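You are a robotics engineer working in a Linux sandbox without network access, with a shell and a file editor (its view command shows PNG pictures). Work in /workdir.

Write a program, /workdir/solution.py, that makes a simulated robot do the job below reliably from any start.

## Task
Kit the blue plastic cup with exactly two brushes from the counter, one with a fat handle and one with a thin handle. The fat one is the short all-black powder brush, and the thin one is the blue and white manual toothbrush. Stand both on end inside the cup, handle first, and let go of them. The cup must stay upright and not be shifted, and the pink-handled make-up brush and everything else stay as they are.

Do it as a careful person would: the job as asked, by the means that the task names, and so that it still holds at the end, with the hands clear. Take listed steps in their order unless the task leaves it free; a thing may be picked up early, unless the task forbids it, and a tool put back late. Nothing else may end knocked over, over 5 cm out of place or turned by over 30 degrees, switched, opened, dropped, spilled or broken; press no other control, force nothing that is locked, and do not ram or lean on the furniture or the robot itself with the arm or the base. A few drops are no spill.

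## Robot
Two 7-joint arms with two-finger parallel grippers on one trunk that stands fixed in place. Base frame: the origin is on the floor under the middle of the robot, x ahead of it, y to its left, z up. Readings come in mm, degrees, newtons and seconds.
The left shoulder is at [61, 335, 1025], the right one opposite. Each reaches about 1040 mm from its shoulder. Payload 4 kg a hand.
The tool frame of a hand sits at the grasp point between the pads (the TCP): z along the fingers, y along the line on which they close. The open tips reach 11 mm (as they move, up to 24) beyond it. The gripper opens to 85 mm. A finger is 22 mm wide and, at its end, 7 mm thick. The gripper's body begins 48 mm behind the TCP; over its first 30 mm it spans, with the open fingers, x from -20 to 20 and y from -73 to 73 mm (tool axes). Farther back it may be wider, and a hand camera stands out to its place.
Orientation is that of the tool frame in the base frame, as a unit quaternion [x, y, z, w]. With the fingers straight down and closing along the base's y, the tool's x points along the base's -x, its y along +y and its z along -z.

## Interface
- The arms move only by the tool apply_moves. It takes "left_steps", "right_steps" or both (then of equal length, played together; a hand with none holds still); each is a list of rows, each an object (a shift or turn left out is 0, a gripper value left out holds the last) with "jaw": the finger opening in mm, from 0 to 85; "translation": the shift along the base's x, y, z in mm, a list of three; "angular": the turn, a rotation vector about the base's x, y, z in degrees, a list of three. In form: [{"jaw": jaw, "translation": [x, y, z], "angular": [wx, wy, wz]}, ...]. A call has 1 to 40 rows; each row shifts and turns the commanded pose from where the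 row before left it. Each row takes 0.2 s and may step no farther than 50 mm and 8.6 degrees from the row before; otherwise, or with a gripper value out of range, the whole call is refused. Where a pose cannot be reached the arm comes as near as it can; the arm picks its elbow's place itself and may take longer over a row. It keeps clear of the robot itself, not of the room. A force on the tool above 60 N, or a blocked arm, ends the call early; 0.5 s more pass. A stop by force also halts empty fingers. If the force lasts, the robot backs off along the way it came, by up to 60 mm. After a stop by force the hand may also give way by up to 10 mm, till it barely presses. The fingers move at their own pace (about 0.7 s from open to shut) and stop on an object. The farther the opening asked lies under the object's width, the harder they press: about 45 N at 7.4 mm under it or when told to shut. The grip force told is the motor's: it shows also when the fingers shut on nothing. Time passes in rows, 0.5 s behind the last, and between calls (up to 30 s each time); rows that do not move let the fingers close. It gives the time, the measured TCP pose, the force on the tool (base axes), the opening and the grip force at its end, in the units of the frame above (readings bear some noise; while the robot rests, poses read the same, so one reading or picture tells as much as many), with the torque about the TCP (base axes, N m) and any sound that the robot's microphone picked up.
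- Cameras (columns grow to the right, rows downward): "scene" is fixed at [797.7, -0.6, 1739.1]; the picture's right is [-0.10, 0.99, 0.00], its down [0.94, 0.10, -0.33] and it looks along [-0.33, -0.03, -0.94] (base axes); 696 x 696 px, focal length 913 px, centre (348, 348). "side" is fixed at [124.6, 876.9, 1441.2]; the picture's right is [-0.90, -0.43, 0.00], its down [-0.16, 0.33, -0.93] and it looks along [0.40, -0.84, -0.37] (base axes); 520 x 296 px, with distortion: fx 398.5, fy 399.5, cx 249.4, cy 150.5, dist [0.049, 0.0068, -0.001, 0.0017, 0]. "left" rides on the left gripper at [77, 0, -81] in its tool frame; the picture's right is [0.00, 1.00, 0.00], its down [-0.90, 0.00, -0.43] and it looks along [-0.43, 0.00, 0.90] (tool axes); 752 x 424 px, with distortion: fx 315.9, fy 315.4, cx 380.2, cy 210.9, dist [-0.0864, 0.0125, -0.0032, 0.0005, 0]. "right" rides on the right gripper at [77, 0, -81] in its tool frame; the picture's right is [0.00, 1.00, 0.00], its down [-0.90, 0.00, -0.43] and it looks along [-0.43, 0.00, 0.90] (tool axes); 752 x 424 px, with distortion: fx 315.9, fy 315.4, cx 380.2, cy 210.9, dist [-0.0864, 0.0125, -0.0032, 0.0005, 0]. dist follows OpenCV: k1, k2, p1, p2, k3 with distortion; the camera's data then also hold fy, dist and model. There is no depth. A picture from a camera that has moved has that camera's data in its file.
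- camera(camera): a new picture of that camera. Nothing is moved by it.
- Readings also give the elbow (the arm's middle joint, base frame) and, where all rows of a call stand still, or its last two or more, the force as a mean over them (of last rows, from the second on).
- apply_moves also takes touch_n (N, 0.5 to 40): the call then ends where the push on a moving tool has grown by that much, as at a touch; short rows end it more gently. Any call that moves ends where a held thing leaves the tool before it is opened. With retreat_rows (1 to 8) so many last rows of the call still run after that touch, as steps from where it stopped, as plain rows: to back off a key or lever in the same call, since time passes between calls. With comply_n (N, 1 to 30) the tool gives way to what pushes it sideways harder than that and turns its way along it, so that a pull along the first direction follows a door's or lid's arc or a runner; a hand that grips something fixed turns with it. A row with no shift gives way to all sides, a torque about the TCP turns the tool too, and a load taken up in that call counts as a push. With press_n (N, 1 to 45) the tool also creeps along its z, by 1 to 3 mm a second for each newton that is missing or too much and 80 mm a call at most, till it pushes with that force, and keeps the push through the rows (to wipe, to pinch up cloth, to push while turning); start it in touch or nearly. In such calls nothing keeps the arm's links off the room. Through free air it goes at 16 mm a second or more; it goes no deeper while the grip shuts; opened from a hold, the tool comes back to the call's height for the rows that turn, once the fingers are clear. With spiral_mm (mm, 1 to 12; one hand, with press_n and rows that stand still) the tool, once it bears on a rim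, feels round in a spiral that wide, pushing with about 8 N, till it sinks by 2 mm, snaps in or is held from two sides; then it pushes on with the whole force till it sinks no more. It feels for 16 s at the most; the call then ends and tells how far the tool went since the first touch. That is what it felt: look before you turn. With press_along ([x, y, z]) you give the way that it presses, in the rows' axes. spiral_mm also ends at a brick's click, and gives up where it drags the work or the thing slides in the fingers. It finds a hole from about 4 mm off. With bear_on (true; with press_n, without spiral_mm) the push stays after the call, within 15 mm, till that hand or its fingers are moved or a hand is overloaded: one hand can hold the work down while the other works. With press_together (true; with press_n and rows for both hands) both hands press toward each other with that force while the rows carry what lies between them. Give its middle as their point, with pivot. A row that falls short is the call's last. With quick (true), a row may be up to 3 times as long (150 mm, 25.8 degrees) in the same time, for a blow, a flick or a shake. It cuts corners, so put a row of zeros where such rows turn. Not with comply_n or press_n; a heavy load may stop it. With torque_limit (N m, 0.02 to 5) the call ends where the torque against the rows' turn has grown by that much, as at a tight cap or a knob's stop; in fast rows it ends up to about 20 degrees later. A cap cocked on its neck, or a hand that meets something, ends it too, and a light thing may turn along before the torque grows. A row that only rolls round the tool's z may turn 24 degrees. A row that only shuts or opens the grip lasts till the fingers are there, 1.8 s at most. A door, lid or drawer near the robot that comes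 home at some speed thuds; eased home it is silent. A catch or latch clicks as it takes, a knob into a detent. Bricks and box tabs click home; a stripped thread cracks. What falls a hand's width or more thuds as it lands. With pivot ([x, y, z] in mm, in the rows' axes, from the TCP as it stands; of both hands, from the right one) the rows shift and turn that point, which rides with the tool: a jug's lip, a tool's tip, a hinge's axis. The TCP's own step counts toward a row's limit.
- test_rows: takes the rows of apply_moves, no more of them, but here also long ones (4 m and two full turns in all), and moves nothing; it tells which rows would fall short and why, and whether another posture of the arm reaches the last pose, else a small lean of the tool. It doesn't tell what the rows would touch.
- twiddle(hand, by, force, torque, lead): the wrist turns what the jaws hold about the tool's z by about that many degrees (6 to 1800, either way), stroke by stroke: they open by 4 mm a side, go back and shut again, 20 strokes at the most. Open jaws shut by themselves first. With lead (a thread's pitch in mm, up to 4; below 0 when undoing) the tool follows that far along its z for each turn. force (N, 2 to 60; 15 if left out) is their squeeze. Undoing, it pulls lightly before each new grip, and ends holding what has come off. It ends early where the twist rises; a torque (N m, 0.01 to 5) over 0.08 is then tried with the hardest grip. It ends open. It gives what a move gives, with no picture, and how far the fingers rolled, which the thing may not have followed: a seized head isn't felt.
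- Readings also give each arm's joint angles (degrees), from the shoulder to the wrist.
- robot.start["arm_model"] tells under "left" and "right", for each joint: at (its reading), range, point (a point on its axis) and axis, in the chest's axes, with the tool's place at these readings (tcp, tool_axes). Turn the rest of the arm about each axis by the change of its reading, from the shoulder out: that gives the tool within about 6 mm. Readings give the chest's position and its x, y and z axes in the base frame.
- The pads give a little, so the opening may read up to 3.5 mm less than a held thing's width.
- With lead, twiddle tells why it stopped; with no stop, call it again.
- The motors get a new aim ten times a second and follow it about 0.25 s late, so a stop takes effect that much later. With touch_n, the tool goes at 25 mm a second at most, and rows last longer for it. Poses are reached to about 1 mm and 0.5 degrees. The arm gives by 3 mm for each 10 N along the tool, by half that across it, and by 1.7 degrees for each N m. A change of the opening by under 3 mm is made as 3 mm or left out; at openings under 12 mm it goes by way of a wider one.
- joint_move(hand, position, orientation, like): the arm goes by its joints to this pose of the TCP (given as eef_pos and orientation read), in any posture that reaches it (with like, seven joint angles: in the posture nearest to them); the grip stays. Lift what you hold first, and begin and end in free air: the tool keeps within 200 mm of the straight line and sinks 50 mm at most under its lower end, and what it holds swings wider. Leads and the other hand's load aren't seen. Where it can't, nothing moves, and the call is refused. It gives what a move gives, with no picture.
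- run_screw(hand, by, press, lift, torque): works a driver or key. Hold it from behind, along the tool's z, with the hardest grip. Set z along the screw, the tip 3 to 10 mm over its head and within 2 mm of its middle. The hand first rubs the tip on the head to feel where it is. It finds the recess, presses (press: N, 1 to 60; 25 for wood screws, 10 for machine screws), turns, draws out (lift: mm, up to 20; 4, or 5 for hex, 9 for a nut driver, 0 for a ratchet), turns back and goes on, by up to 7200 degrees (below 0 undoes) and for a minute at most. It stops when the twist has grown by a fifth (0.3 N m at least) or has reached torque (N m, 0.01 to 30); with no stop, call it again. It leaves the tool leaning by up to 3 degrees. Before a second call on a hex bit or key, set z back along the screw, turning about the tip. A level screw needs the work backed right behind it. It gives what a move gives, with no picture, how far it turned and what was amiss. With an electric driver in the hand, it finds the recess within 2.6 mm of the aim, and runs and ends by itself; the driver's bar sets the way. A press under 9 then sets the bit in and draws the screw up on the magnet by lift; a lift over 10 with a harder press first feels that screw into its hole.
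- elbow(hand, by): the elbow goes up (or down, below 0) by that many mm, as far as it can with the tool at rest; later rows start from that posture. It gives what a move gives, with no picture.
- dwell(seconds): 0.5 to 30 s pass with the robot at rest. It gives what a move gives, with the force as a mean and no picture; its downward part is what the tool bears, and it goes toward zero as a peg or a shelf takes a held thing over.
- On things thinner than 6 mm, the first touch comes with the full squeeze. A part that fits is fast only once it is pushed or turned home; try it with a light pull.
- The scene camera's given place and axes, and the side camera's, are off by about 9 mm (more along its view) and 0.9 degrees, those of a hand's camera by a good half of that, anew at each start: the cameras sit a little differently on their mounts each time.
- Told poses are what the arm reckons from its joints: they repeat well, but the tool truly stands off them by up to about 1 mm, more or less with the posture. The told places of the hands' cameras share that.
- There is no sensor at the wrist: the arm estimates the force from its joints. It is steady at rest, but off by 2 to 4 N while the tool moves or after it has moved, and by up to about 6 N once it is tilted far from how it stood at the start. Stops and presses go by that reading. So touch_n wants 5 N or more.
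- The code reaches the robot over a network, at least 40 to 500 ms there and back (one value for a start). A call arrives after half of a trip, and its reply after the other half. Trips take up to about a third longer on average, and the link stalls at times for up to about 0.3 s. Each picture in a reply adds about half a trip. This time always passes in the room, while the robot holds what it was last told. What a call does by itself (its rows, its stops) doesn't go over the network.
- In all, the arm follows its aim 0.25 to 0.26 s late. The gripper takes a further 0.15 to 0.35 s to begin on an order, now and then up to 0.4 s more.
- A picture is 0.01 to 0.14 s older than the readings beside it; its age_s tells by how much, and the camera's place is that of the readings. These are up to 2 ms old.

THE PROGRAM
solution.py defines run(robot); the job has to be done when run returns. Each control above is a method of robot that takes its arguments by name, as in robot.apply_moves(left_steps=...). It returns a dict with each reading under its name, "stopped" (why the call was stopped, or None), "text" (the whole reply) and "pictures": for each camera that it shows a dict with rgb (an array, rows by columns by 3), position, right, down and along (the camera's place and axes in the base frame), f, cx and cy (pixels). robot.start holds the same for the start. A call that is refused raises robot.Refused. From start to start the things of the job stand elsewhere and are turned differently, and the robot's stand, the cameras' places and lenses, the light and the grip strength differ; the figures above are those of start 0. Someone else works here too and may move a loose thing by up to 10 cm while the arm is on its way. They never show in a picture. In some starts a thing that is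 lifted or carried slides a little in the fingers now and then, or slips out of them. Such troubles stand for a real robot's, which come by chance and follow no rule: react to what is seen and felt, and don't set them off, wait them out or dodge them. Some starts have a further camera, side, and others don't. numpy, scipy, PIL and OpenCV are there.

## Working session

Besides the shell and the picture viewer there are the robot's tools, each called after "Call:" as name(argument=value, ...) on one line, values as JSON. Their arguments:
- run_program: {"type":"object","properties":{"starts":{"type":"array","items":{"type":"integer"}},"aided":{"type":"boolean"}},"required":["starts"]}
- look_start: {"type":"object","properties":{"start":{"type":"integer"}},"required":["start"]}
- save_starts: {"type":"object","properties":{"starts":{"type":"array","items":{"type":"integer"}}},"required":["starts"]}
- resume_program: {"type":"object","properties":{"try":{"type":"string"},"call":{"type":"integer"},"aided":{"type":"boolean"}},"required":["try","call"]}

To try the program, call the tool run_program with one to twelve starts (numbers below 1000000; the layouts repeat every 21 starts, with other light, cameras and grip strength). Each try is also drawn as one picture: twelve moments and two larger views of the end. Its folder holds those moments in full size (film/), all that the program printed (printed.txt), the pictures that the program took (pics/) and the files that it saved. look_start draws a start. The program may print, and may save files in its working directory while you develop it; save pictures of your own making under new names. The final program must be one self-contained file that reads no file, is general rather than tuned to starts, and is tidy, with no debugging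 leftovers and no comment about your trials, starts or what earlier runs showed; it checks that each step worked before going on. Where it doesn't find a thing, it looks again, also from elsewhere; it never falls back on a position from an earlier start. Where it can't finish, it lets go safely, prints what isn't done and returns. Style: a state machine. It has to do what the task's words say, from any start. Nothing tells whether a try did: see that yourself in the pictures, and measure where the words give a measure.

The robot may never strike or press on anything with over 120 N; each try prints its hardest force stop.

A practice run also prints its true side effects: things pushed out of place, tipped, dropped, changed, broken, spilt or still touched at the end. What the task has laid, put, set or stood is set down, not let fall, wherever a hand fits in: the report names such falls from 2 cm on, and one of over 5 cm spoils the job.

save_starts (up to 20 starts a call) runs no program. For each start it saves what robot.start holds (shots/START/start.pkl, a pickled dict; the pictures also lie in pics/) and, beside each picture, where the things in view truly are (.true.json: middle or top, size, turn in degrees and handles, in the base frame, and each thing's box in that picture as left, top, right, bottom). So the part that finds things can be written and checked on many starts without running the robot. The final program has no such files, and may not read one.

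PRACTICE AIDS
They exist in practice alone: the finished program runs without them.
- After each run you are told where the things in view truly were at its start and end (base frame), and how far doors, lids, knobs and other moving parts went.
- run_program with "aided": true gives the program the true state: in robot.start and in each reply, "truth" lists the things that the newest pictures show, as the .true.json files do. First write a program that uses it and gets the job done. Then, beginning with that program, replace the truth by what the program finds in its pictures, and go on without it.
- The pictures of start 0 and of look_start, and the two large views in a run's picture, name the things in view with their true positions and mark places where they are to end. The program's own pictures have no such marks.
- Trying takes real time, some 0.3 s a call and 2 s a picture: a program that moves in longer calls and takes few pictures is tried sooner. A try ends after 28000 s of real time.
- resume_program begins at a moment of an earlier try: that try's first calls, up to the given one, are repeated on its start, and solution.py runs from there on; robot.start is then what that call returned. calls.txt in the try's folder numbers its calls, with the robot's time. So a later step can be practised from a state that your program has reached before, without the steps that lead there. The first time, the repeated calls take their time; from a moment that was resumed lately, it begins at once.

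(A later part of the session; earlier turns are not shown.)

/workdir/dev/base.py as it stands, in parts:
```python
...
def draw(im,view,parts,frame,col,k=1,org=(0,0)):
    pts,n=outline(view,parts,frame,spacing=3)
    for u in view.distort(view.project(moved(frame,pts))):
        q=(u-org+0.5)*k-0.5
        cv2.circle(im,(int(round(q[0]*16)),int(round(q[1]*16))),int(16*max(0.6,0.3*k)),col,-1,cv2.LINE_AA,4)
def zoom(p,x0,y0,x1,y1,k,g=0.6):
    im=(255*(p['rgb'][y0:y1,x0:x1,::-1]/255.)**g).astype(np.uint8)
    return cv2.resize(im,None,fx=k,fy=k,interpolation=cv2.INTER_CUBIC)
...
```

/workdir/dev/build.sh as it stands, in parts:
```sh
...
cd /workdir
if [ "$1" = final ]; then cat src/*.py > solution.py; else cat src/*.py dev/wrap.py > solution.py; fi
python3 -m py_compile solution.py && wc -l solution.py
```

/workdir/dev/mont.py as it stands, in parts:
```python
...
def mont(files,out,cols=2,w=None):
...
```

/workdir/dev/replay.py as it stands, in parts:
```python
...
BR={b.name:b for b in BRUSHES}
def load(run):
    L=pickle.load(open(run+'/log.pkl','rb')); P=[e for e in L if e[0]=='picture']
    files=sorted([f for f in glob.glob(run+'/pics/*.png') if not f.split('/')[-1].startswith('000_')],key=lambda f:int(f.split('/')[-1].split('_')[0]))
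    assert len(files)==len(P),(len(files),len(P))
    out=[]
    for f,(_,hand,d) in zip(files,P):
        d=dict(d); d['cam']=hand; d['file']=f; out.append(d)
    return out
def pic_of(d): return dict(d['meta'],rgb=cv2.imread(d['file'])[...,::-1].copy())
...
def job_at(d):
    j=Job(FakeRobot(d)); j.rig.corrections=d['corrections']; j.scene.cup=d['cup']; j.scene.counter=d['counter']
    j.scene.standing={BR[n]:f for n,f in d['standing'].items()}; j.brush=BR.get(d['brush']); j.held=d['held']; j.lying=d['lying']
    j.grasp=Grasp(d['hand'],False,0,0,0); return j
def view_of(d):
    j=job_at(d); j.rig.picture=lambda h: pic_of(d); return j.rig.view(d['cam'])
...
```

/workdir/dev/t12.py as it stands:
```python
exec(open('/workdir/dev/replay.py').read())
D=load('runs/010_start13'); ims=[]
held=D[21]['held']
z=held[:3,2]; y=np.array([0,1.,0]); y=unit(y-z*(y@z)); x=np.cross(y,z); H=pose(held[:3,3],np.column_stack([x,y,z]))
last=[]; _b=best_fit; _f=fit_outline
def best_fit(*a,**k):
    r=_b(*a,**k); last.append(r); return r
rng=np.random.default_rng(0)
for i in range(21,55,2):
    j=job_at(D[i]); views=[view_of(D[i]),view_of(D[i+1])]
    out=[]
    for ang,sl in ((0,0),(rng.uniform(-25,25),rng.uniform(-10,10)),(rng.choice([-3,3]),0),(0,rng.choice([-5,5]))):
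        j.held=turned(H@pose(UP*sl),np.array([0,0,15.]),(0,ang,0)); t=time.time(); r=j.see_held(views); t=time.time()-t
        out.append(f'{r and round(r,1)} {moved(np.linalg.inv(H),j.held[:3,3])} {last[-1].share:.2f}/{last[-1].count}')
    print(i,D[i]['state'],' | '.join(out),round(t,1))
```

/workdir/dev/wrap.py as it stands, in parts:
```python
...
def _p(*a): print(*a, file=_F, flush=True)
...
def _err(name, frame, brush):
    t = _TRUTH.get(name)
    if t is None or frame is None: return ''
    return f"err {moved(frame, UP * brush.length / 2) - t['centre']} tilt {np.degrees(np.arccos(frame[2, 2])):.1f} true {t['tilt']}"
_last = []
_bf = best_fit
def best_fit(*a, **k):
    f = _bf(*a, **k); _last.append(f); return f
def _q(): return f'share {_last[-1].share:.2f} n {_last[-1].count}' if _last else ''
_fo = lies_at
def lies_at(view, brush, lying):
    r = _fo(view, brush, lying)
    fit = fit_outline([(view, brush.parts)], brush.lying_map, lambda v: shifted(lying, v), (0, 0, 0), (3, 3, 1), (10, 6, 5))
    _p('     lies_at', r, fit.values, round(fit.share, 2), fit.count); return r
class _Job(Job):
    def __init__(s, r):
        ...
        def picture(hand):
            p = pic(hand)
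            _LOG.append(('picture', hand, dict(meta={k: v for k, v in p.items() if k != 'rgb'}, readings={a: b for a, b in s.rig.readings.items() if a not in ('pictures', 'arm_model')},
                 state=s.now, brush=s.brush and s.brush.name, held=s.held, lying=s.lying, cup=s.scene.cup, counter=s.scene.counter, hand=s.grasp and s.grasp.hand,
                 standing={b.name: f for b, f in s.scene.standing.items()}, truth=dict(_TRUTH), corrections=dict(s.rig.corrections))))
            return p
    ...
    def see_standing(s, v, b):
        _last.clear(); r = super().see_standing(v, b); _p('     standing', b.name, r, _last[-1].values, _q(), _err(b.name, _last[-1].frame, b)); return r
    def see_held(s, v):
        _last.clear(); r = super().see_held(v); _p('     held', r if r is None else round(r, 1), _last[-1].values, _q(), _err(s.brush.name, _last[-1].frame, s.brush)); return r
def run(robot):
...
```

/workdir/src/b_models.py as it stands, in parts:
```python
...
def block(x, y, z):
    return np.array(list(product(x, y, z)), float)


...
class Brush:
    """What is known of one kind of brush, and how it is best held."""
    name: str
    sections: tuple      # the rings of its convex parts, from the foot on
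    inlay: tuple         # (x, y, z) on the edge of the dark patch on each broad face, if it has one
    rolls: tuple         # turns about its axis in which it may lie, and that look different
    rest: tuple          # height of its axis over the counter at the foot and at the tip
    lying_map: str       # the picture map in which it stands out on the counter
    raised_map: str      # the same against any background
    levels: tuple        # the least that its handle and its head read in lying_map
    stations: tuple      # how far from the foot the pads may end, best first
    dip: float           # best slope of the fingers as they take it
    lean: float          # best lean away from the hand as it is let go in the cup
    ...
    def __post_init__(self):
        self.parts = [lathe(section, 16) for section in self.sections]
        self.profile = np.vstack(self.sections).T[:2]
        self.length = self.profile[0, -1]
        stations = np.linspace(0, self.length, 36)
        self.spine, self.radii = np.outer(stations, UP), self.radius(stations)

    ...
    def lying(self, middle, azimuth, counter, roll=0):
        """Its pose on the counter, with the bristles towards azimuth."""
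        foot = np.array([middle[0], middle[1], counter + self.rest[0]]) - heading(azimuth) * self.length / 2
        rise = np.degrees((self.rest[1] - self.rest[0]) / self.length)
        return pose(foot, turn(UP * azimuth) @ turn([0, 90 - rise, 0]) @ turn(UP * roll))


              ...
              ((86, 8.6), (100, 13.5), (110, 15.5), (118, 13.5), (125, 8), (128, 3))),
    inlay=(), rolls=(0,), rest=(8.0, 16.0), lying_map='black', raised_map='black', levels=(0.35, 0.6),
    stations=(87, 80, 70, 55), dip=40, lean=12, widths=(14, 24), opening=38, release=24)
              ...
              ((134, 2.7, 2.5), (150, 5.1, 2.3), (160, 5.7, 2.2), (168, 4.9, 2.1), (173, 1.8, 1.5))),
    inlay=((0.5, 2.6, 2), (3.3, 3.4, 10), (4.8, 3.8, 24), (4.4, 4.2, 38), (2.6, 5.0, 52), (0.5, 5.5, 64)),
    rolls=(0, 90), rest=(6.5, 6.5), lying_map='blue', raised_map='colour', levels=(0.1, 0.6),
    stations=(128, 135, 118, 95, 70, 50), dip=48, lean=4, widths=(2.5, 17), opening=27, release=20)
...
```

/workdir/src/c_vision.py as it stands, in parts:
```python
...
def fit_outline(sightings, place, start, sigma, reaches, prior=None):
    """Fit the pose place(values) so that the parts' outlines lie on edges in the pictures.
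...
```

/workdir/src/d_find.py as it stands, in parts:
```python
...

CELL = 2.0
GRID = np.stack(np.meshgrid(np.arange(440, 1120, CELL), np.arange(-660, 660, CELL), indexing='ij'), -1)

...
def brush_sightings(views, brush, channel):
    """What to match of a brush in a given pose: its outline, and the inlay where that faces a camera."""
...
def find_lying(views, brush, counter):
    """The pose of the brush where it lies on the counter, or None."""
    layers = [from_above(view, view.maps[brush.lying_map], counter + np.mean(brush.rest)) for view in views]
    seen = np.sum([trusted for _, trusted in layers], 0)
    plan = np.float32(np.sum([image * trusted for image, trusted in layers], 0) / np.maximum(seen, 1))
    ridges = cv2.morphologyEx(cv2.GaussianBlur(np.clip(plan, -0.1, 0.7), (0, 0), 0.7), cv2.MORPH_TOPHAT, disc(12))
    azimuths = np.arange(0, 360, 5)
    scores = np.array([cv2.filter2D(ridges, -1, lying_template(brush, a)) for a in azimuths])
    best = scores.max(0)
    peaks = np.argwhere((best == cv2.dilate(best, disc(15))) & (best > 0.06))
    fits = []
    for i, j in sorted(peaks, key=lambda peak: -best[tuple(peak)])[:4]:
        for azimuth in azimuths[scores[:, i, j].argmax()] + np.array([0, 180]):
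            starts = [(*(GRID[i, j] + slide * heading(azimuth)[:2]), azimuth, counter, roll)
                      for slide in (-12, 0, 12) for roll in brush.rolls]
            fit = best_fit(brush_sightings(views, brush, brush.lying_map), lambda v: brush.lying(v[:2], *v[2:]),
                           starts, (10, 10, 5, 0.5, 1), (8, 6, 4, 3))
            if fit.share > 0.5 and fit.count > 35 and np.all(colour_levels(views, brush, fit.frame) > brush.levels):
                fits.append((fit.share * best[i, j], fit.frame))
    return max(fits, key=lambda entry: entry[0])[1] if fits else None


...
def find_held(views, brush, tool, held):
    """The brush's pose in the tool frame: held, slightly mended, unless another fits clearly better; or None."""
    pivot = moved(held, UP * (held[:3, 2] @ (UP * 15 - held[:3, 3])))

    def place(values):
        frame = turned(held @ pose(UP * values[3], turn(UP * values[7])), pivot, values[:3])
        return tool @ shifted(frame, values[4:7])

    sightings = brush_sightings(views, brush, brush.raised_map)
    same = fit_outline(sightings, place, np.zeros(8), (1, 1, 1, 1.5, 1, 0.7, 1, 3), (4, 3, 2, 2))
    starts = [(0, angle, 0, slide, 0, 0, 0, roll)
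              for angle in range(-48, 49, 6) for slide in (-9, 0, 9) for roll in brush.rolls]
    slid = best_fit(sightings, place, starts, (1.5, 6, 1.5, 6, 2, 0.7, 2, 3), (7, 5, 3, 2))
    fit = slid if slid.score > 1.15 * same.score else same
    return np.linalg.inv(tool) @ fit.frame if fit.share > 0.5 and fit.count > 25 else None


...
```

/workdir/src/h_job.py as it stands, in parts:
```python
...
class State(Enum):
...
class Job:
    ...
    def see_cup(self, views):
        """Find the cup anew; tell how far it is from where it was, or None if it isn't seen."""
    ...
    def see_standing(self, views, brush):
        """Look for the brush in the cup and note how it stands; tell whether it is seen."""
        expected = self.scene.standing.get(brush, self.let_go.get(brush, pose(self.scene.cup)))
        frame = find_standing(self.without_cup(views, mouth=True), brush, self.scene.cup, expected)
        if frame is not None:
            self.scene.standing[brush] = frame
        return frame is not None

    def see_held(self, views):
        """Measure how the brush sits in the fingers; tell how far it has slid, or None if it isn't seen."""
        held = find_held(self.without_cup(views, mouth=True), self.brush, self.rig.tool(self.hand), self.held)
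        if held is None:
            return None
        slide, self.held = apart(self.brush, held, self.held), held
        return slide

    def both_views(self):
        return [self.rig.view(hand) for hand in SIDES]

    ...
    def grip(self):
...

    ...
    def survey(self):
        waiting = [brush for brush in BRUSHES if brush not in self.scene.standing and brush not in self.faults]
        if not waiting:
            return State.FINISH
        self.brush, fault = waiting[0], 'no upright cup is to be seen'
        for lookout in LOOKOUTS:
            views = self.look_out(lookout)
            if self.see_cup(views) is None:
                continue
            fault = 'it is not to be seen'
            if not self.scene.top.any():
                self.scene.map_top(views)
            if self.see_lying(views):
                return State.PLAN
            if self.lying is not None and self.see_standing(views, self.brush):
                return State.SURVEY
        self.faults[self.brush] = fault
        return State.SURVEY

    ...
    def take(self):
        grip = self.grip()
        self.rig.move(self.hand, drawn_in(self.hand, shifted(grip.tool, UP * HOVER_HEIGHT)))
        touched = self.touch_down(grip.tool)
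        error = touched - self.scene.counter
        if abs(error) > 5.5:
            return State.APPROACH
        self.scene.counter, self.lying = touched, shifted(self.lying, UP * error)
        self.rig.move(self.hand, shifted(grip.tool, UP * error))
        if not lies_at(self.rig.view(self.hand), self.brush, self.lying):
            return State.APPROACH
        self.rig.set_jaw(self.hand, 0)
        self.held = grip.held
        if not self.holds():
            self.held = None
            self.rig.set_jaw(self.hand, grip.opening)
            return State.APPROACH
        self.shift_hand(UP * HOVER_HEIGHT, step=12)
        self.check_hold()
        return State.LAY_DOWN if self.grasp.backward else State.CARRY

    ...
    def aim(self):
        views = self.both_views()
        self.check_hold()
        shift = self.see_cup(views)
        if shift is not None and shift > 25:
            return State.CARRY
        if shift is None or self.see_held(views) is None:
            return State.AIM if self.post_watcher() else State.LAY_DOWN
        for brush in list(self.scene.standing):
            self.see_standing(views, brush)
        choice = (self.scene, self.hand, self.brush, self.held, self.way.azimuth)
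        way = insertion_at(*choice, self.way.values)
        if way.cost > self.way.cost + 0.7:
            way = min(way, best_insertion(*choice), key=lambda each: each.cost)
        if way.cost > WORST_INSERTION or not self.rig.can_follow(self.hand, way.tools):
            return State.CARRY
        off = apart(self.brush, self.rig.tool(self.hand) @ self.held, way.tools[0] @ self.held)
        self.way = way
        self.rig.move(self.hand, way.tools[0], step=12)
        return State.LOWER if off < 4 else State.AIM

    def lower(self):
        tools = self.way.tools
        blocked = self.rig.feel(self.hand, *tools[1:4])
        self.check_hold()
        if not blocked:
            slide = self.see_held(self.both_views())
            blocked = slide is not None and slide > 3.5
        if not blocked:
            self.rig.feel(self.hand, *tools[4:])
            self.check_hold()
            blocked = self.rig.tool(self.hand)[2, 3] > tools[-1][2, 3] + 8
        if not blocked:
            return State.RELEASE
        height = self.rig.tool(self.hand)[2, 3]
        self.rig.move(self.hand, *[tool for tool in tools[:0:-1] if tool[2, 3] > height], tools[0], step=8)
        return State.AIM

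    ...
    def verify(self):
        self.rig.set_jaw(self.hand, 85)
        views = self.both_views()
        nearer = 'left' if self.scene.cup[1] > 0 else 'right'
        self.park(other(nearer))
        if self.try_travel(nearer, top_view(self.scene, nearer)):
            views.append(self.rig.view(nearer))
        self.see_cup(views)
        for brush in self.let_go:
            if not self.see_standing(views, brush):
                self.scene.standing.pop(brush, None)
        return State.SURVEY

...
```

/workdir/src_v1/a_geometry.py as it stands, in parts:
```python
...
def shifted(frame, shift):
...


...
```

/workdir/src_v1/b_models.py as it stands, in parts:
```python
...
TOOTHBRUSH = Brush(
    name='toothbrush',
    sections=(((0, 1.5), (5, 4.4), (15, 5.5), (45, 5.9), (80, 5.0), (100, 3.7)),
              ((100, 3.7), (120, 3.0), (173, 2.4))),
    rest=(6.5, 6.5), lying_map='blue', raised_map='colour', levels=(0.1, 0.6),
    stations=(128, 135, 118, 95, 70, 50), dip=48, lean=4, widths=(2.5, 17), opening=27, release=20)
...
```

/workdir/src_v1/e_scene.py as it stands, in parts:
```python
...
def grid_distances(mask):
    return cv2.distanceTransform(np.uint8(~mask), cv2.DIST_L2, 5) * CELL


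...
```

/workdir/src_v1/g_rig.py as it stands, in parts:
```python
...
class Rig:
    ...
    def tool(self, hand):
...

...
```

```bash
cd /workdir; cat > dev/sub.py <<'E'
def sub(f,a,b):
    f='/workdir/src/'+f if '/' not in f else f
    s=open(f).read(); assert s.count(a)==1,(f,a,s.count(a)); open(f,'w').write(s.replace(a,b))
E
python3 - <<'E'
exec(open('dev/sub.py').read())
f='b_models.py'
sub(f,"    inlay: tuple ","    tufts: tuple         # x, y and z ranges of blocks of bristles that stand out sideways\n    inlay: tuple ")
sub(f,"for section in self.sections]\n","for section in self.sections] + [block(*ranges) for ranges in self.tufts]\n")
sub(f,"    inlay=(), rolls=(0,), rest","    tufts=(), inlay=(), rolls=(0,), rest")
sub(f,"    inlay=((0.5","    tufts=(((-4, 4), (2, 13.3), (150, 171)),),\n    inlay=((0.5")
sub(f,"rolls=(0, 90)","rolls=(0, 90, 180, 270)")
sub('e_scene.py',"return cv2.distanceTransform(np.uint8(~mask), cv2.DIST_L2, 5) * CELL","return np.minimum(cv2.distanceTransform(np.uint8(~mask), cv2.DIST_L2, 5), 1000) * CELL")
E
python3 dev/t13.py | tail -4; python3 dev/t5.py 2>&1 | cut -c1-230; python3 dev/t12.py
```

```text
(16, 17) True [(0, 0.89, 154), (90, 0.44, 106), (0, 0.7, 7), (90, 0.85, 11), (90, 0.43, 10), (270, 0.44, 11), (270, 0.09, 12), (270, 0.11, 18)] [1.72 1.21 0.51] 1.9
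(18,) True [(90, 0.22, 21), (90, 0.28, 29), (0, 0.96, 82), (90, 0.49, 61), (0, 0.25, 29), (0, 0.24, 27), (180, 0.22, 15), (180, 0.21, 14)] [3.21 0.48 0.5 ] 1.4
(19,) True [(0, 0.85, 126), (0, 0.42, 62)] [ 3.12 -0.47  0.5 ] 0.9
(20,) True [(0, 0.78, 149), (180, 0.36, 71)] [ 3.44 -9.26  0.49] 1.0
start1   cup [ 1.    0.81 -0.05] 0.94 0.1s | [-2.6  0.8 -0.3] 179.7 [(0.71, 0.51, 0.87)] 0.8s | [ 4.3 -7.1  0.5] 89.9 [(0.8, 0.31, 1.29), (0.49, 0.3, 0.27)] 1.6s
start11  cup [-0.31  0.44 -0.42] 0.96 0.1s | [-2.2  0.   0. ] -179.9 [(0.85, 0.5, 0.78)] 0.7s | [2.9 0.2 0.1] 90.0 [(0.89, 0.25, 1.11), (0.73, 0.0, 0.0), (0.68, 0.0, 1.06)] 1.7s
start14  cup [-0.13  0.89  0.37] 0.96 0.1s | [-1.5  0.1  0.8] -179.6 [(0.82, 0.5, 0.83)] 0.7s | [3.2 0.6 0.9] 90.3 [(0.86, 0.27, 1.22), (0.5, 0.3, 0.33), (0.48, 0.0, 0.82), (0.46, 0.0, 0.71)] 1.7s
start16  cup [-0.08  0.78 -0.56] 0.99 0.1s | [-3.8  1.  -0.2] -179.8 [(0.93, 0.53, 0.85)] 0.7s | [ 2.7  1.2 -0.1] 89.9 [(0.92, 0.3, 1.08)] 1.0s
start18  cup [0.07 1.43 0.03] 0.92 0.1s | [-2.6  0.3  0.1] -179.7 [(0.92, 0.53, 0.82)] 0.8s | [2.7 1.4 0.5] 90.0 [(0.86, 0.3, 1.06)] 1.0s
start19  cup [ 0.57 -0.61  0.36] 0.99 0.1s | [-1.9 -0.5  0.7] -179.8 [(0.92, 0.51, 0.81)] 0.7s | [ 3.6 -0.3  0.8] 90.2 [(0.9, 0.29, 1.05)] 1.6s
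start2   cup [-0.41 -2.37  2.88] 0.92 0.1s | [-2.1 -0.9  2.5] -179.9 [(0.92, 0.52, 0.8)] 0.7s | [ 2.9 -1.1  3.3] 90.0 [(0.93, 0.28, 1.16)] 1.0s
start20  cup [0.16 0.11 0.17] 0.97 0.1s | [-2.1 -0.6  0.3] -179.8 [(0.94, 0.53, 0.82)] 0.8s | [3.4 0.1 0.7] 89.9 [(0.9, 0.31, 0.9)] 1.0s
start3   cup [-0.37  0.51 -0.37] 0.99 0.1s | [-3.1 -0.2 -0. ] -179.8 [(0.95, 0.52, 0.78)] 0.8s | [3.  0.2 0.1] 90.0 [(0.92, 0.31, 0.94)] 1.1s
start5   cup [ 0.14 -0.63  0.87] 0.95 0.1s | [-2.4 -0.6  1. ] -179.9 [(0.94, 0.53, 0.81)] 0.7s | [ 3.6 -0.1  1.3] 90.3 [(0.89, 0.3, 1.05)] 1.1s
start7   cup [-0.06 -0.21  0.1 ] 0.93 0.1s | [-2.9 -0.3  0. ] 180.0 [(0.8, 0.51, 0.86)] 0.8s | [ 3.1 -0.9  0.6] 90.2 [(0.89, 0.33, 1.27)] 1.5s
start8   cup [-0.03  0.36  0.42] 0.98 0.0s | [-2.4 -0.5  0.7] -179.9 [(0.89, 0.5, 0.8)] 0.8s | [ 3.5 -0.5  0.9] 90.2 [(0.9, 0.26, 1.02)] 1.5s
21 AIM 1.2 [-0.95  0.07  0.68] 0.80/183 | 14.9 [-1.21  0.06  0.81] 0.82/186 | 7.5 [-1.14  0.06  0.81] 0.82/186 | 4.6 [-1.12  0.08 -0.49] 0.83/189 3.0
23 LOWER 0.8 [-0.13  0.54 -0.13] 0.74/114 | 51.2 [-0.79  0.45 -0.01] 0.73/113 | 3.1 [-3.34 -0.19  0.17] 0.77/118 | 6.6 [-1.22  0.23 -1.51] 0.78/119 2.6
25 AIM 0.9 [-0.53  0.33  0.43] 0.83/192 | 11.0 [-0.88  0.29 -0.16] 0.84/195 | 4.8 [-1.61  0.18  0.01] 0.83/193 | 5.0 [-0.71  0.36  0.14] 0.84/195 3.0
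27 LOWER 1.5 [ 0.03  1.45 -0.44] 0.73/108 | 45.8 [2.13 1.55 5.64] 0.70/119 | 8.7 [-1.97  1.4  -7.71] 0.73/107 | 1.6 [-0.58  1.41 -5.25] 0.70/111 2.7
29 AIM 0.9 [-0.4   0.54  0.32] 0.82/189 | 40.4 [-0.62  0.57  0.35] 0.82/191 | 4.9 [-1.54  0.56  0.16] 0.82/192 | 5.1 [-0.63  0.61  0.  ] 0.83/194 3.2
31 AIM 1.0 [-0.14  0.62 -0.18] 0.82/189 | 35.1 [-0.38  0.65 -0.43] 0.83/190 | 6.9 [-0.41  0.65 -0.43] 0.82/189 | 6.2 [-0.43  0.62 -1.05] 0.82/190 3.1
33 AIM 1.3 [-0.64  1.08  0.12] 0.86/197 | 22.0 [-0.71  1.07  0.26] 0.84/193 | 7.1 [-0.7   1.07  0.24] 0.85/193 | 4.6 [-0.92  1.09 -0.65] 0.83/190 2.9
35 AIM 1.1 [-0.54  0.81  0.05] 0.80/189 | 40.0 [-0.49  0.8   0.13] 0.80/189 | 4.9 [-1.51  0.61 -0.18] 0.80/190 | 5.3 [-0.6   0.79 -0.2 ] 0.82/193 3.1
37 AIM 1.1 [-0.48  0.99 -0.33] 0.81/191 | 12.0 [-0.79  0.99 -0.25] 0.80/188 | 7.2 [-0.72  0.99 -0.23] 0.81/190 | 5.4 [-0.79  0.99 -0.25] 0.80/188 3.1
39 AIM 0.8 [-0.16  0.69  0.05] 0.80/191 | 49.6 [-0.26  0.74 -0.33] 0.79/190 | 5.4 [-1.04  0.63 -0.37] 0.80/191 | 5.6 [-0.36  0.75 -0.56] 0.80/187 3.2
41 LOWER 1.8 [-0.72  1.58 -0.42] 0.73/122 | 18.4 [-1.98  1.4  -1.79] 0.73/119 | 5.4 [-1.2   1.51 -0.31] 0.73/122 | 2.3 [-1.87  1.39 -5.07] 0.76/118 2.7
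43 AIM 1.1 [-0.51  0.89 -0.45] 0.84/199 | 22.8 [-0.63  0.91 -0.46] 0.84/199 | 7.1 [-0.58  0.91 -0.46] 0.84/199 | 7.0 [-0.92  0.74  1.91] 0.81/187 3.0
45 AIM 1.4 [-0.2   1.33 -0.41] 0.84/198 | 8.7 [-0.32  1.36 -0.54] 0.85/200 | 6.9 [-0.37  1.35 -0.51] 0.84/198 | 5.7 [-0.33  1.33 -0.53] 0.84/198 3.1
47 AIM 1.1 [-0.31  0.95  0.4 ] 0.87/202 | 15.8 [-0.6   0.96 -0.28] 0.86/201 | 6.8 [-0.41  1.01  0.24] 0.85/204 | 4.9 [-0.62  0.96 -0.27] 0.85/198 3.0
49 AIM 1.0 [-0.03  0.75  0.59] 0.76/187 | 11.1 [-0.03  0.75  0.65] 0.76/189 | 5.8 [-0.74  0.98  0.45] 0.77/190 | 7.0 [-0.08  0.65  1.95] 0.76/187 2.9
51 AIM 1.3 [ 0.07  1.26 -0.06] 0.74/186 | 42.7 [-0.27  1.13  0.86] 0.74/188 | 6.5 [-0.34  1.1   1.86] 0.76/194 | 3.7 [-0.46  1.05  1.5 ] 0.75/191 3.0
53 AIM 0.8 [-0.33  0.5   0.09] 0.81/191 | 44.3 [-0.69  0.63  0.22] 0.82/192 | 7.0 [-0.66  0.64  0.16] 0.81/192 | 3.2 [-0.95  0.48  1.98] 0.83/192 3.0
```

```bash
cd /workdir; cat > dev/t14.py <<'E'
exec(open('/workdir/dev/replay.py').read())
D=load('runs/010_start13'); ims=[]
b=TOOTHBRUSH
for i in (19,20):
    j=job_at(D[i]); j.brush=b; j.scene.cup=D[21]['cup']; j.scene.counter=860.
    v=view_of(D[i]); T=D[i]['truth'][b.name]['centre']
    for sl in range(-15,16,3):
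        f=fit_outline(brush_sightings([v],b,'blue'),lambda x:b.lying(x[:2],*x[2:]),(T[0]+3,T[1]+sl,90,860,0),(10,10,5,.5,1),(8,6,4,3))
        print(i,sl,f.values[:2]-T[:2],round(f.share,2),f.count)
    im=zoom(pic_of(D[i]),300,0,477,424,3,0.8); fr=b.lying((T[0]+3.3,T[1]),90,860); draw(im,v,b.parts,fr,(0,255,0),3,(300,0)); ims.append(im)
    m=np.clip(v.maps['blue']*128+128,0,255).astype(np.uint8)[0:424,300:477]; im=cv2.cvtColor(cv2.resize(m,None,fx=3,fy=3),cv2.COLOR_GRAY2BGR); draw(im,v,b.parts,fr,(0,255,0),3,(300,0)); ims.append(im)
mont(ims,'view/m.png',4)
E
python3 dev/t14.py
```

```text
19 -15 [  3.06 -17.73] 0.72 102
19 -12 [ 3.22 -8.95] 0.75 110
19 -9 [ 3.22 -8.94] 0.75 110
19 -6 [ 3.22 -8.94] 0.75 110
19 -3 [ 3.12 -0.47] 0.86 128
19 0 [ 3.12 -0.46] 0.85 126
19 3 [ 3.12 -0.44] 0.85 127
19 6 [3.14 0.45] 0.81 121
19 9 [ 2.9  10.72] 0.58 89
19 12 [ 2.9  10.73] 0.58 89
19 15 [ 2.9  10.75] 0.58 89
20 -15 [  3.26 -17.92] 0.64 117
20 -12 [ 3.44 -9.25] 0.77 148
20 -9 [ 3.44 -9.25] 0.77 148
20 -6 [ 3.44 -9.24] 0.76 145
20 -3 [ 3.37 -1.55] 0.73 147
20 0 [ 3.37 -1.55] 0.74 148
20 3 [ 3.38 -0.02] 0.66 132
20 6 [3.35 1.55] 0.65 134
20 9 [ 3.21 10.91] 0.55 106
20 12 [ 3.2  10.91] 0.55 107
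20 15 [3.26 8.27] 0.55 108
```

View /workdir/view/m.png

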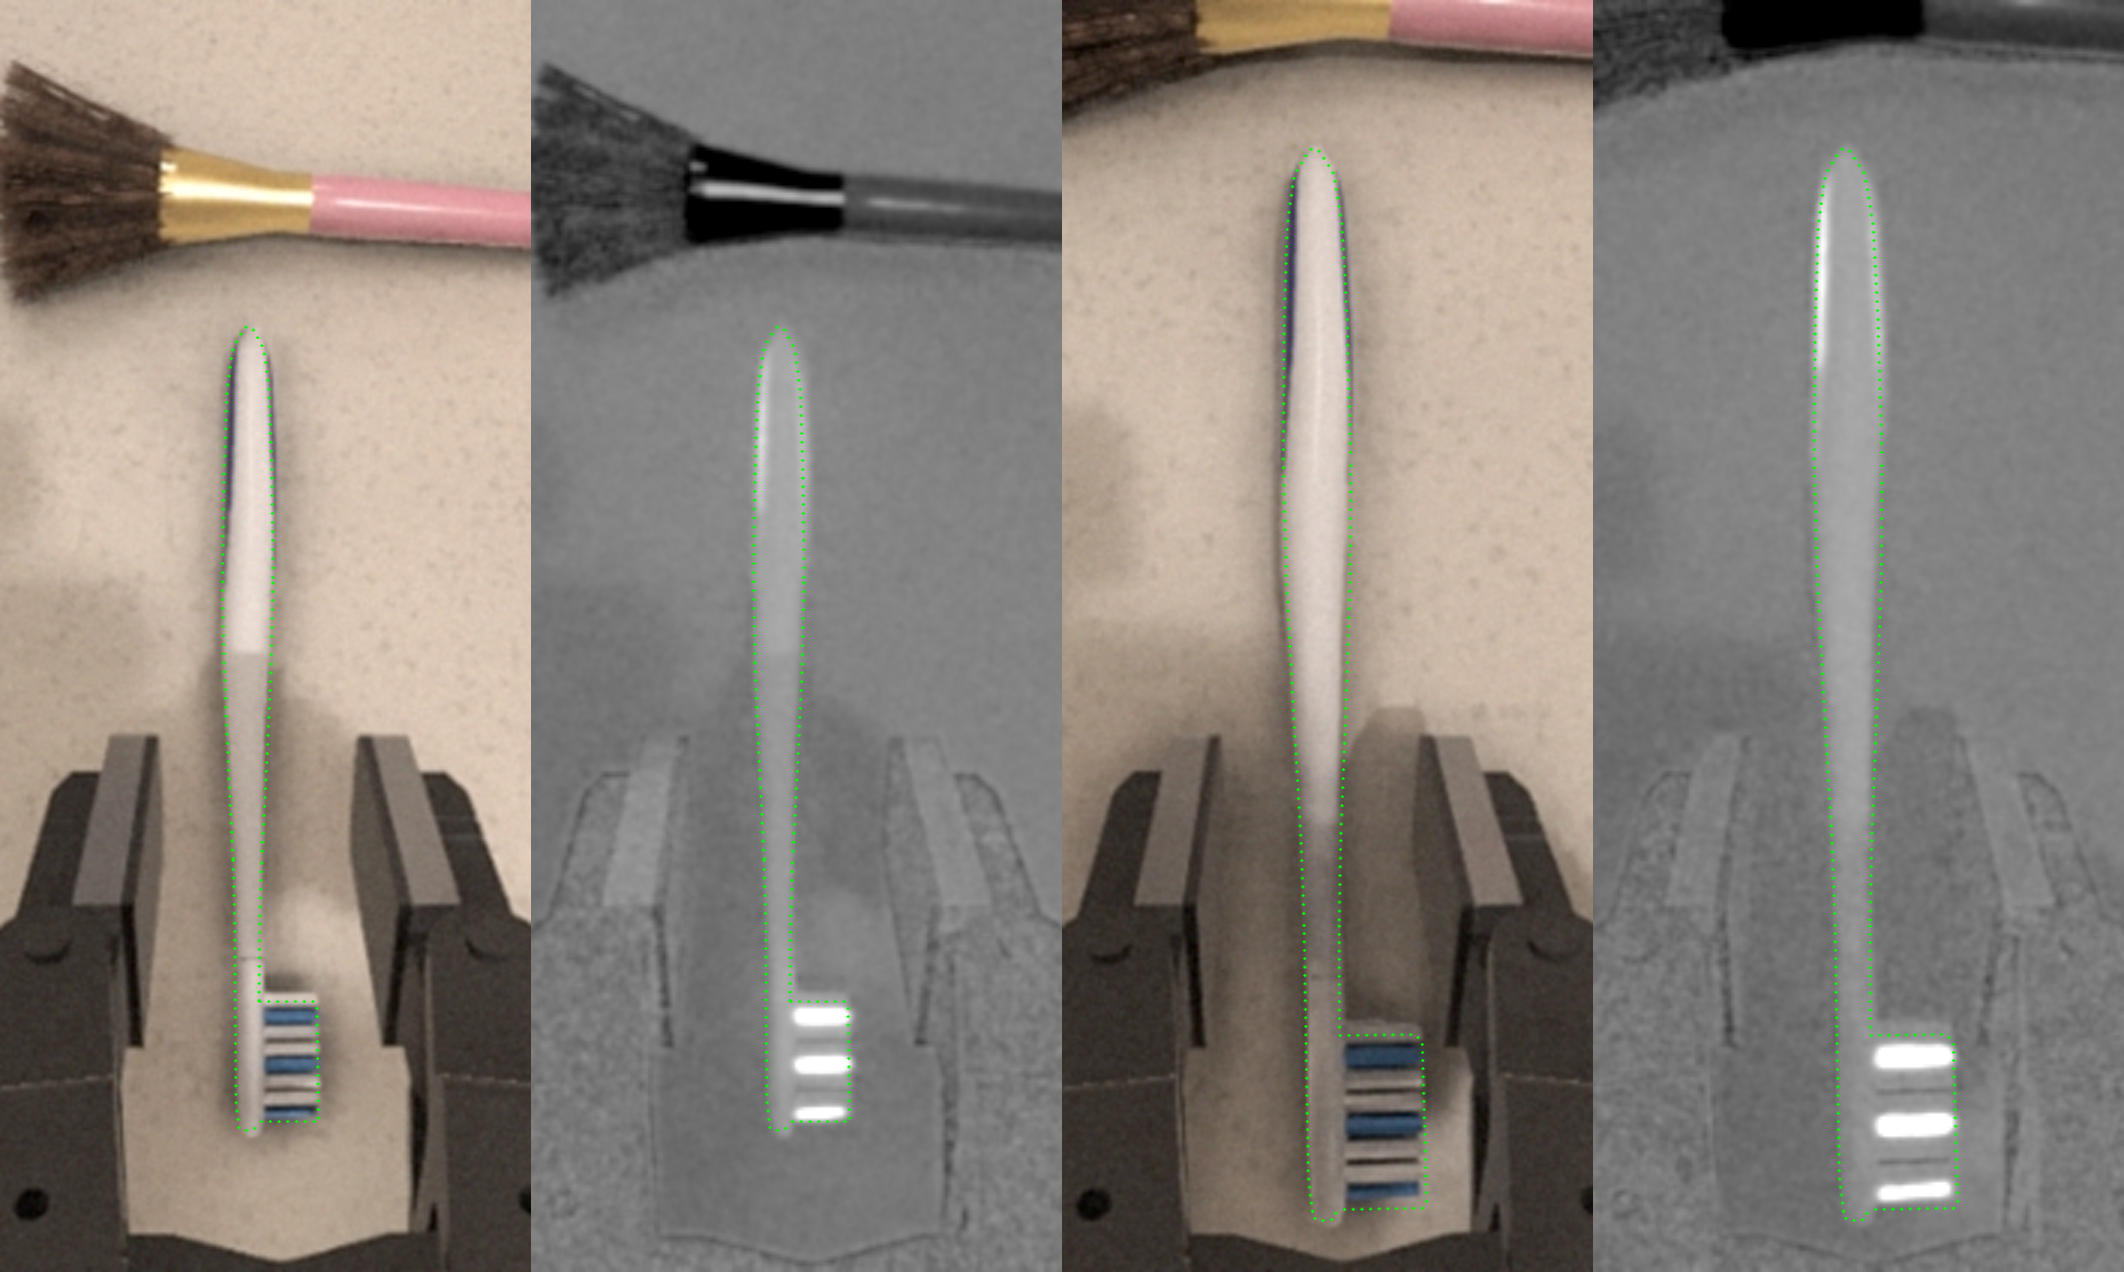

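```bash
cd /workdir; python3 - <<'E'
exec(open('dev/sub.py').read())
sub('b_models.py',"tufts=(((-4, 4), (2, 13.3), (150, 171)),),","tufts=(((-2.5, 2.5), (2.5, 13.3), (152, 154)), ((-3, 3), (2.5, 13.3), (161, 163)),\n           ((-1, 1), (2.5, 13.3), (169, 170.5))),")
sub('d_find.py',"for slide in (-12, 0, 12) for roll","for slide in (-14, -7, 0, 7, 14) for roll")
E
python3 dev/t14.py; python3 dev/t13.py | tail -4; python3 dev/t5.py 2>&1 | cut -c1-230; python3 dev/t12.py
```

```text
19 -15 [  3.04 -16.97] 0.67 108
19 -12 [ 3.21 -9.63] 0.69 113
19 -9 [ 3.21 -9.57] 0.69 112
19 -6 [ 3.21 -9.6 ] 0.7 115
19 -3 [ 3.12 -0.56] 0.79 134
19 0 [ 3.12 -0.56] 0.79 134
19 3 [ 3.12 -0.55] 0.8 135
19 6 [2.95 8.41] 0.6 103
19 9 [2.95 8.42] 0.59 102
19 12 [2.95 8.42] 0.59 102
19 15 [ 2.7  16.89] 0.43 76
20 -15 [  3.27 -16.96] 0.56 120
20 -12 [ 3.42 -9.62] 0.64 143
20 -9 [ 3.45 -8.67] 0.66 145
20 -6 [ 3.45 -8.7 ] 0.65 143
20 -3 [ 3.35 -0.47] 0.69 158
20 0 [ 3.35 -0.47] 0.69 158
20 3 [ 3.35 -0.47] 0.69 158
20 6 [3.26 7.18] 0.48 111
20 9 [3.25 8.61] 0.53 119
20 12 [3.24 8.62] 0.53 119
20 15 [ 3.18 16.06] 0.44 89
(16, 17) True [(0, 0.87, 156), (90, 0.46, 103), (0, 0.67, 6), (270, 0.58, 11), (270, 0.38, 12), (270, 0.35, 13), (90, 0.11, 15), (270, 0.12, 17)] [1.69 0.08 0.47] 2.8
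(18,) True [(90, 0.24, 24), (270, 0.31, 33), (0, 0.91, 86), (270, 0.47, 53), (0, 0.23, 28), (180, 0.23, 27), (0, 0.19, 13), (180, 0.23, 16)] [ 3.22 -0.79  0.51] 2.0
(19,) True [(0, 0.8, 135), (0, 0.4, 65)] [ 3.12 -0.56  0.51] 1.1
(20,) True [(0, 0.69, 157), (180, 0.33, 71)] [ 3.35 -0.47  0.51] 1.2
start1   cup [ 1.    0.81 -0.05] 0.94 0.1s | [-2.3  0.8 -0.4] 179.6 [(0.71, 0.51, 0.87)] 0.9s | [ 4.3 -7.4  0.5] 89.9 [(0.82, 0.31, 1.29), (0.46, 0.31, 0.35)] 2.3s
start11  cup [-0.31  0.44 -0.42] 0.96 0.1s | [-2.2  0.   0. ] -179.9 [(0.86, 0.5, 0.78)] 0.8s | [ 2.8 -0.6  0.1] 90.1 [(0.85, 0.25, 1.11), (0.73, 0.0, 0.0), (0.86, 0.0, 1.06)] 2.6s
start14  cup [-0.13  0.89  0.37] 0.96 0.1s | [-1.4  0.1  0.8] -179.6 [(0.81, 0.5, 0.83)] 0.8s | [ 3.1 -0.8  0.9] 90.3 [(0.82, 0.27, 1.23), (0.46, 0.3, 0.29)] 2.5s
start16  cup [-0.08  0.78 -0.56] 0.99 0.1s | [-3.8  1.  -0.2] -179.8 [(0.93, 0.53, 0.85)] 0.8s | [ 2.7  0.9 -0.1] 90.0 [(0.89, 0.3, 1.05)] 1.2s
start18  cup [0.07 1.43 0.03] 0.92 0.1s | [-2.4  0.3  0.1] -179.7 [(0.92, 0.53, 0.82)] 0.8s | [2.7 0.5 0.5] 89.9 [(0.83, 0.29, 1.06)] 1.2s
start19  cup [ 0.57 -0.61  0.36] 0.99 0.1s | [-2.  -0.5  0.7] -179.8 [(0.93, 0.52, 0.81)] 0.9s | [ 3.6 -1.1  0.8] 90.2 [(0.88, 0.29, 1.02)] 2.3s
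start2   cup [-0.41 -2.37  2.88] 0.92 0.1s | [-2.2 -0.9  2.5] -179.9 [(0.93, 0.52, 0.81)] 0.8s | [ 2.9 -2.3  3.4] 90.1 [(0.91, 0.29, 1.2)] 1.2s
start20  cup [0.16 0.11 0.17] 0.97 0.1s | [-2.  -0.6  0.3] -179.8 [(0.94, 0.53, 0.82)] 0.8s | [ 3.4 -0.5  0.7] 90.0 [(0.86, 0.3, 0.92)] 1.2s
start3   cup [-0.37  0.51 -0.37] 0.99 0.1s | [-3.1 -0.2 -0. ] -179.8 [(0.95, 0.52, 0.78)] 0.9s | [ 2.9 -0.3  0.1] 90.0 [(0.9, 0.31, 0.93), (0.47, 0.31, 0.01)] 1.2s
start5   cup [ 0.14 -0.63  0.87] 0.95 0.1s | [-2.3 -0.6  1. ] -179.8 [(0.94, 0.53, 0.81)] 0.8s | [ 3.6 -0.8  1.4] 90.3 [(0.87, 0.3, 1.05)] 1.2s
start7   cup [-0.06 -0.21  0.1 ] 0.93 0.1s | [-2.9 -0.3  0. ] 180.0 [(0.79, 0.51, 0.86)] 0.8s | [ 3.1 -1.3  0.6] 90.3 [(0.85, 0.33, 1.27)] 2.2s
start8   cup [-0.03  0.36  0.42] 0.98 0.0s | [-2.2 -0.5  0.7] -179.9 [(0.9, 0.5, 0.8)] 0.8s | [ 3.5 -1.1  1. ] 90.3 [(0.85, 0.26, 1.02)] 2.1s
21 AIM 0.9 [-0.72  0.04  0.51] 0.83/205 | 16.1 [-0.88 -0.    2.85] 0.79/197 | 7.3 [-0.92  0.05  0.64] 0.83/205 | 7.9 [-0.86  0.    2.85] 0.79/197 3.2
23 LOWER 1.1 [ 0.1  -0.29  0.94] 0.74/132 | 50.6 [-0.72  0.59  1.39] 0.70/126 | 3.2 [-3.34 -0.29  0.71] 0.73/130 | 3.9 [-0.68 -0.22  1.28] 0.73/123 2.9
25 AIM 1.0 [-0.13  0.26  0.89] 0.84/211 | 10.8 [-0.61  0.24  1.03] 0.86/213 | 5.1 [-1.37  0.23  0.86] 0.85/212 | 1.8 [0.06 0.21 3.3 ] 0.82/207 3.3
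27 LOWER 1.1 [0.36 0.85 0.66] 0.70/128 | 43.7 [-0.81  1.29  1.13] 0.72/135 | 3.1 [-3.67  0.63  1.03] 0.70/131 | 1.1 [ 0.05  0.96 -4.41] 0.66/122 2.7
29 AIM 0.7 [-0.17  0.51  0.37] 0.83/209 | 40.6 [-0.35  0.54  0.15] 0.83/210 | 5.1 [-1.3   0.53  0.45] 0.83/210 | 2.5 [-1.01  0.45  2.8 ] 0.83/210 3.2
31 AIM 0.8 [-0.01  0.5   0.36] 0.84/214 | 34.6 [-0.23  0.54  0.49] 0.84/214 | 6.6 [-0.26  0.53  0.49] 0.84/217 | 4.6 [-0.1   0.52  0.46] 0.81/197 3.2
33 AIM 1.3 [-0.12  0.95  0.93] 0.85/209 | 21.6 [-0.37  0.95  1.07] 0.85/212 | 6.9 [-0.45  0.95  1.09] 0.85/211 | 6.2 [-0.39  0.93  1.09] 0.81/196 3.2
35 AIM 0.9 [-0.14  0.72  0.54] 0.78/204 | 40.0 [-0.2   0.78 -0.78] 0.77/193 | 5.5 [-1.    0.72  0.74] 0.79/205 | 0.8 [-0.04  0.72  4.77] 0.76/201 3.2
37 AIM 1.1 [-0.4   0.93  0.53] 0.80/205 | 12.3 [-0.43  0.97 -0.47] 0.80/205 | 7.0 [-0.63  0.94  0.72] 0.80/206 | 0.9 [-0.4   0.84  4.8 ] 0.77/196 3.1
39 AIM 0.7 [-0.12  0.63  0.28] 0.78/201 | 49.5 [-0.25  0.6   0.37] 0.78/202 | 5.6 [-0.86  0.59  0.28] 0.78/202 | 6.0 [-0.18  0.74 -0.97] 0.80/203 3.2
41 LOWER 1.7 [-0.81  1.25  0.86] 0.75/141 | 1.9 [-18.77  -0.16  -1.89] 0.73/128 | 2.6 [-4.18  0.53  0.95] 0.74/140 | 8.3 [-0.91  1.35  3.09] 0.68/132 2.8
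43 AIM 0.9 [-0.42  0.8   0.23] 0.81/198 | 22.9 [-0.53  0.86 -0.61] 0.82/201 | 7.1 [-0.57  0.85 -0.6 ] 0.82/200 | 4.5 [-0.55  0.84 -0.64] 0.81/199 3.3
45 AIM 1.3 [-0.17  1.12  0.56] 0.83/208 | 7.5 [-0.37  1.11  0.67] 0.82/206 | 5.8 [0.67 1.16 0.44] 0.83/208 | 4.5 [-0.27  1.13  0.68] 0.80/200 3.2
47 AIM 1.2 [-0.26  0.86  0.82] 0.83/209 | 15.5 [-0.46  0.84  0.96] 0.82/207 | 6.8 [-0.39  0.83  0.94] 0.82/207 | 8.2 [-0.35  0.88  3.11] 0.80/203 3.2
49 AIM 1.0 [-0.02  0.73  0.67] 0.79/199 | 11.1 [-0.07  0.78  0.69] 0.77/189 | 5.8 [-0.64  0.8   0.61] 0.78/197 | 5.7 [-0.08  0.77  0.68] 0.77/190 3.2
51 AIM 1.2 [0.01 1.18 0.37] 0.76/199 | 42.8 [-0.08  1.2   0.52] 0.76/198 | 5.6 [-0.92  1.22  0.35] 0.77/199 | 1.0 [-0.24  0.83  4.59] 0.76/189 3.2
53 AIM 0.7 [0.1  0.43 0.47] 0.82/207 | 43.6 [-0.17  0.47  0.58] 0.81/205 | 6.5 [-0.1   0.49  0.56] 0.82/206 | 5.5 [ 0.03  0.62 -0.45] 0.81/207 3.2
```

```bash
cd /workdir; python3 - <<'E'
exec(open('dev/sub.py').read())
f='d_find.py'
sub(f,"""    fit = slid if slid.score > 1.15 * same.score else same
    return np.linalg.inv""","""    fit = slid if slid.score > same.score + CLEARLY_BETTER else same
    return np.linalg.inv""")
sub(f,"fit = slid if slid.score > 1.15 * same.score else same","fit = slid if slid.score > same.score + CLEARLY_BETTER else same")
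sub(f,"CELL = 2.0\n","CLEARLY_BETTER = 8.0      # lead in score by which a fit overrules what was expected\nCELL = 2.0\n")
f='h_job.py'
sub(f,"""        self.brush, fault = waiting[0], 'no upright cup is to be seen'
""","""        if self.brush is not waiting[0]:
            self.brush, self.lying = waiting[0], None
        fault = 'no upright cup is to be seen'
""")
sub(f,"""        for brush in list(self.scene.standing):
            self.see_standing(views, brush)
""","""        for brush in self.let_go:
            self.see_standing(views, brush)
""")
sub(f,"return State.LOWER if off < 4 else State.AIM","return State.LOWER if off < 9 else State.AIM")
sub(f,"""            slide = self.see_held(self.both_views())
            blocked = slide is not None and slide > 3.5
""","""            views = self.both_views()
            blocked = any(change is not None and change > 5 for change in (self.see_cup(views), self.see_held(views)))
""")
sub(f,"""        self.held = grip.held
""","""        self.held = grip.held
        self.let_go.pop(self.brush, None)
""")
sub(f,"""            if not self.see_standing(views, brush):
                self.scene.standing.pop(brush, None)
""","""            if self.see_standing(views, brush):
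                self.faults.pop(brush, None)
            else:
                self.scene.standing.pop(brush, None)
""")
f='dev/wrap.py'
sub(f,"""_last = []
_bf = best_fit
def best_fit(*a, **k):
    f = _bf(*a, **k); _last.append(f); return f
""","""_last = []; _depth = [0]
_bf = best_fit; _ff = fit_outline
def best_fit(*a, **k):
    _depth[0] += 1; f = _bf(*a, **k); _depth[0] -= 1; _last.append(f); return f
def fit_outline(*a, **k):
    f = _ff(*a, **k)
    if not _depth[0]: _last.append(f)
    return f
def _two(): return ' / '.join(f'{f.values} {f.share:.2f} n{f.count} s{f.score:.0f}' for f in _last)
""")
sub(f,"""    r = _fo(view, brush, lying)
    fit = fit_outline([(view, brush.parts)], brush.lying_map, lambda v: shifted(lying, v), (0, 0, 0), (3, 3, 1), (10, 6, 5))
    _p('     lies_at', r, fit.values, round(fit.share, 2), fit.count); return r""","""    _last.clear(); r = _fo(view, brush, lying)
    _p('     lies_at', r, _two()); return r""")
sub(f,"_p('     standing', b.name, r, _last[-1].values, _q(), _err(b.name, _last[-1].frame, b))","_p('     standing', b.name, r, _two(), _err(b.name, s.scene.standing.get(b), b))")
sub(f,"_last[-1].values, _q(), _err(s.brush.name, _last[-1].frame, s.brush))","_two(), _err(s.brush.name, s.rig.tool(s.hand) @ s.held, s.brush))")
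sub(f,"standing={b.name: f","let_go={b.name: f for b, f in s.let_go.items()}, standing={b.name: f")
sub('dev/replay.py',"j.held=d['held'];","j.held=d['held']; j.let_go={BR[n]:f for n,f in d.get('let_go',{}).items()};")
E
dev/build.sh
```

```text
1425 solution.py
```

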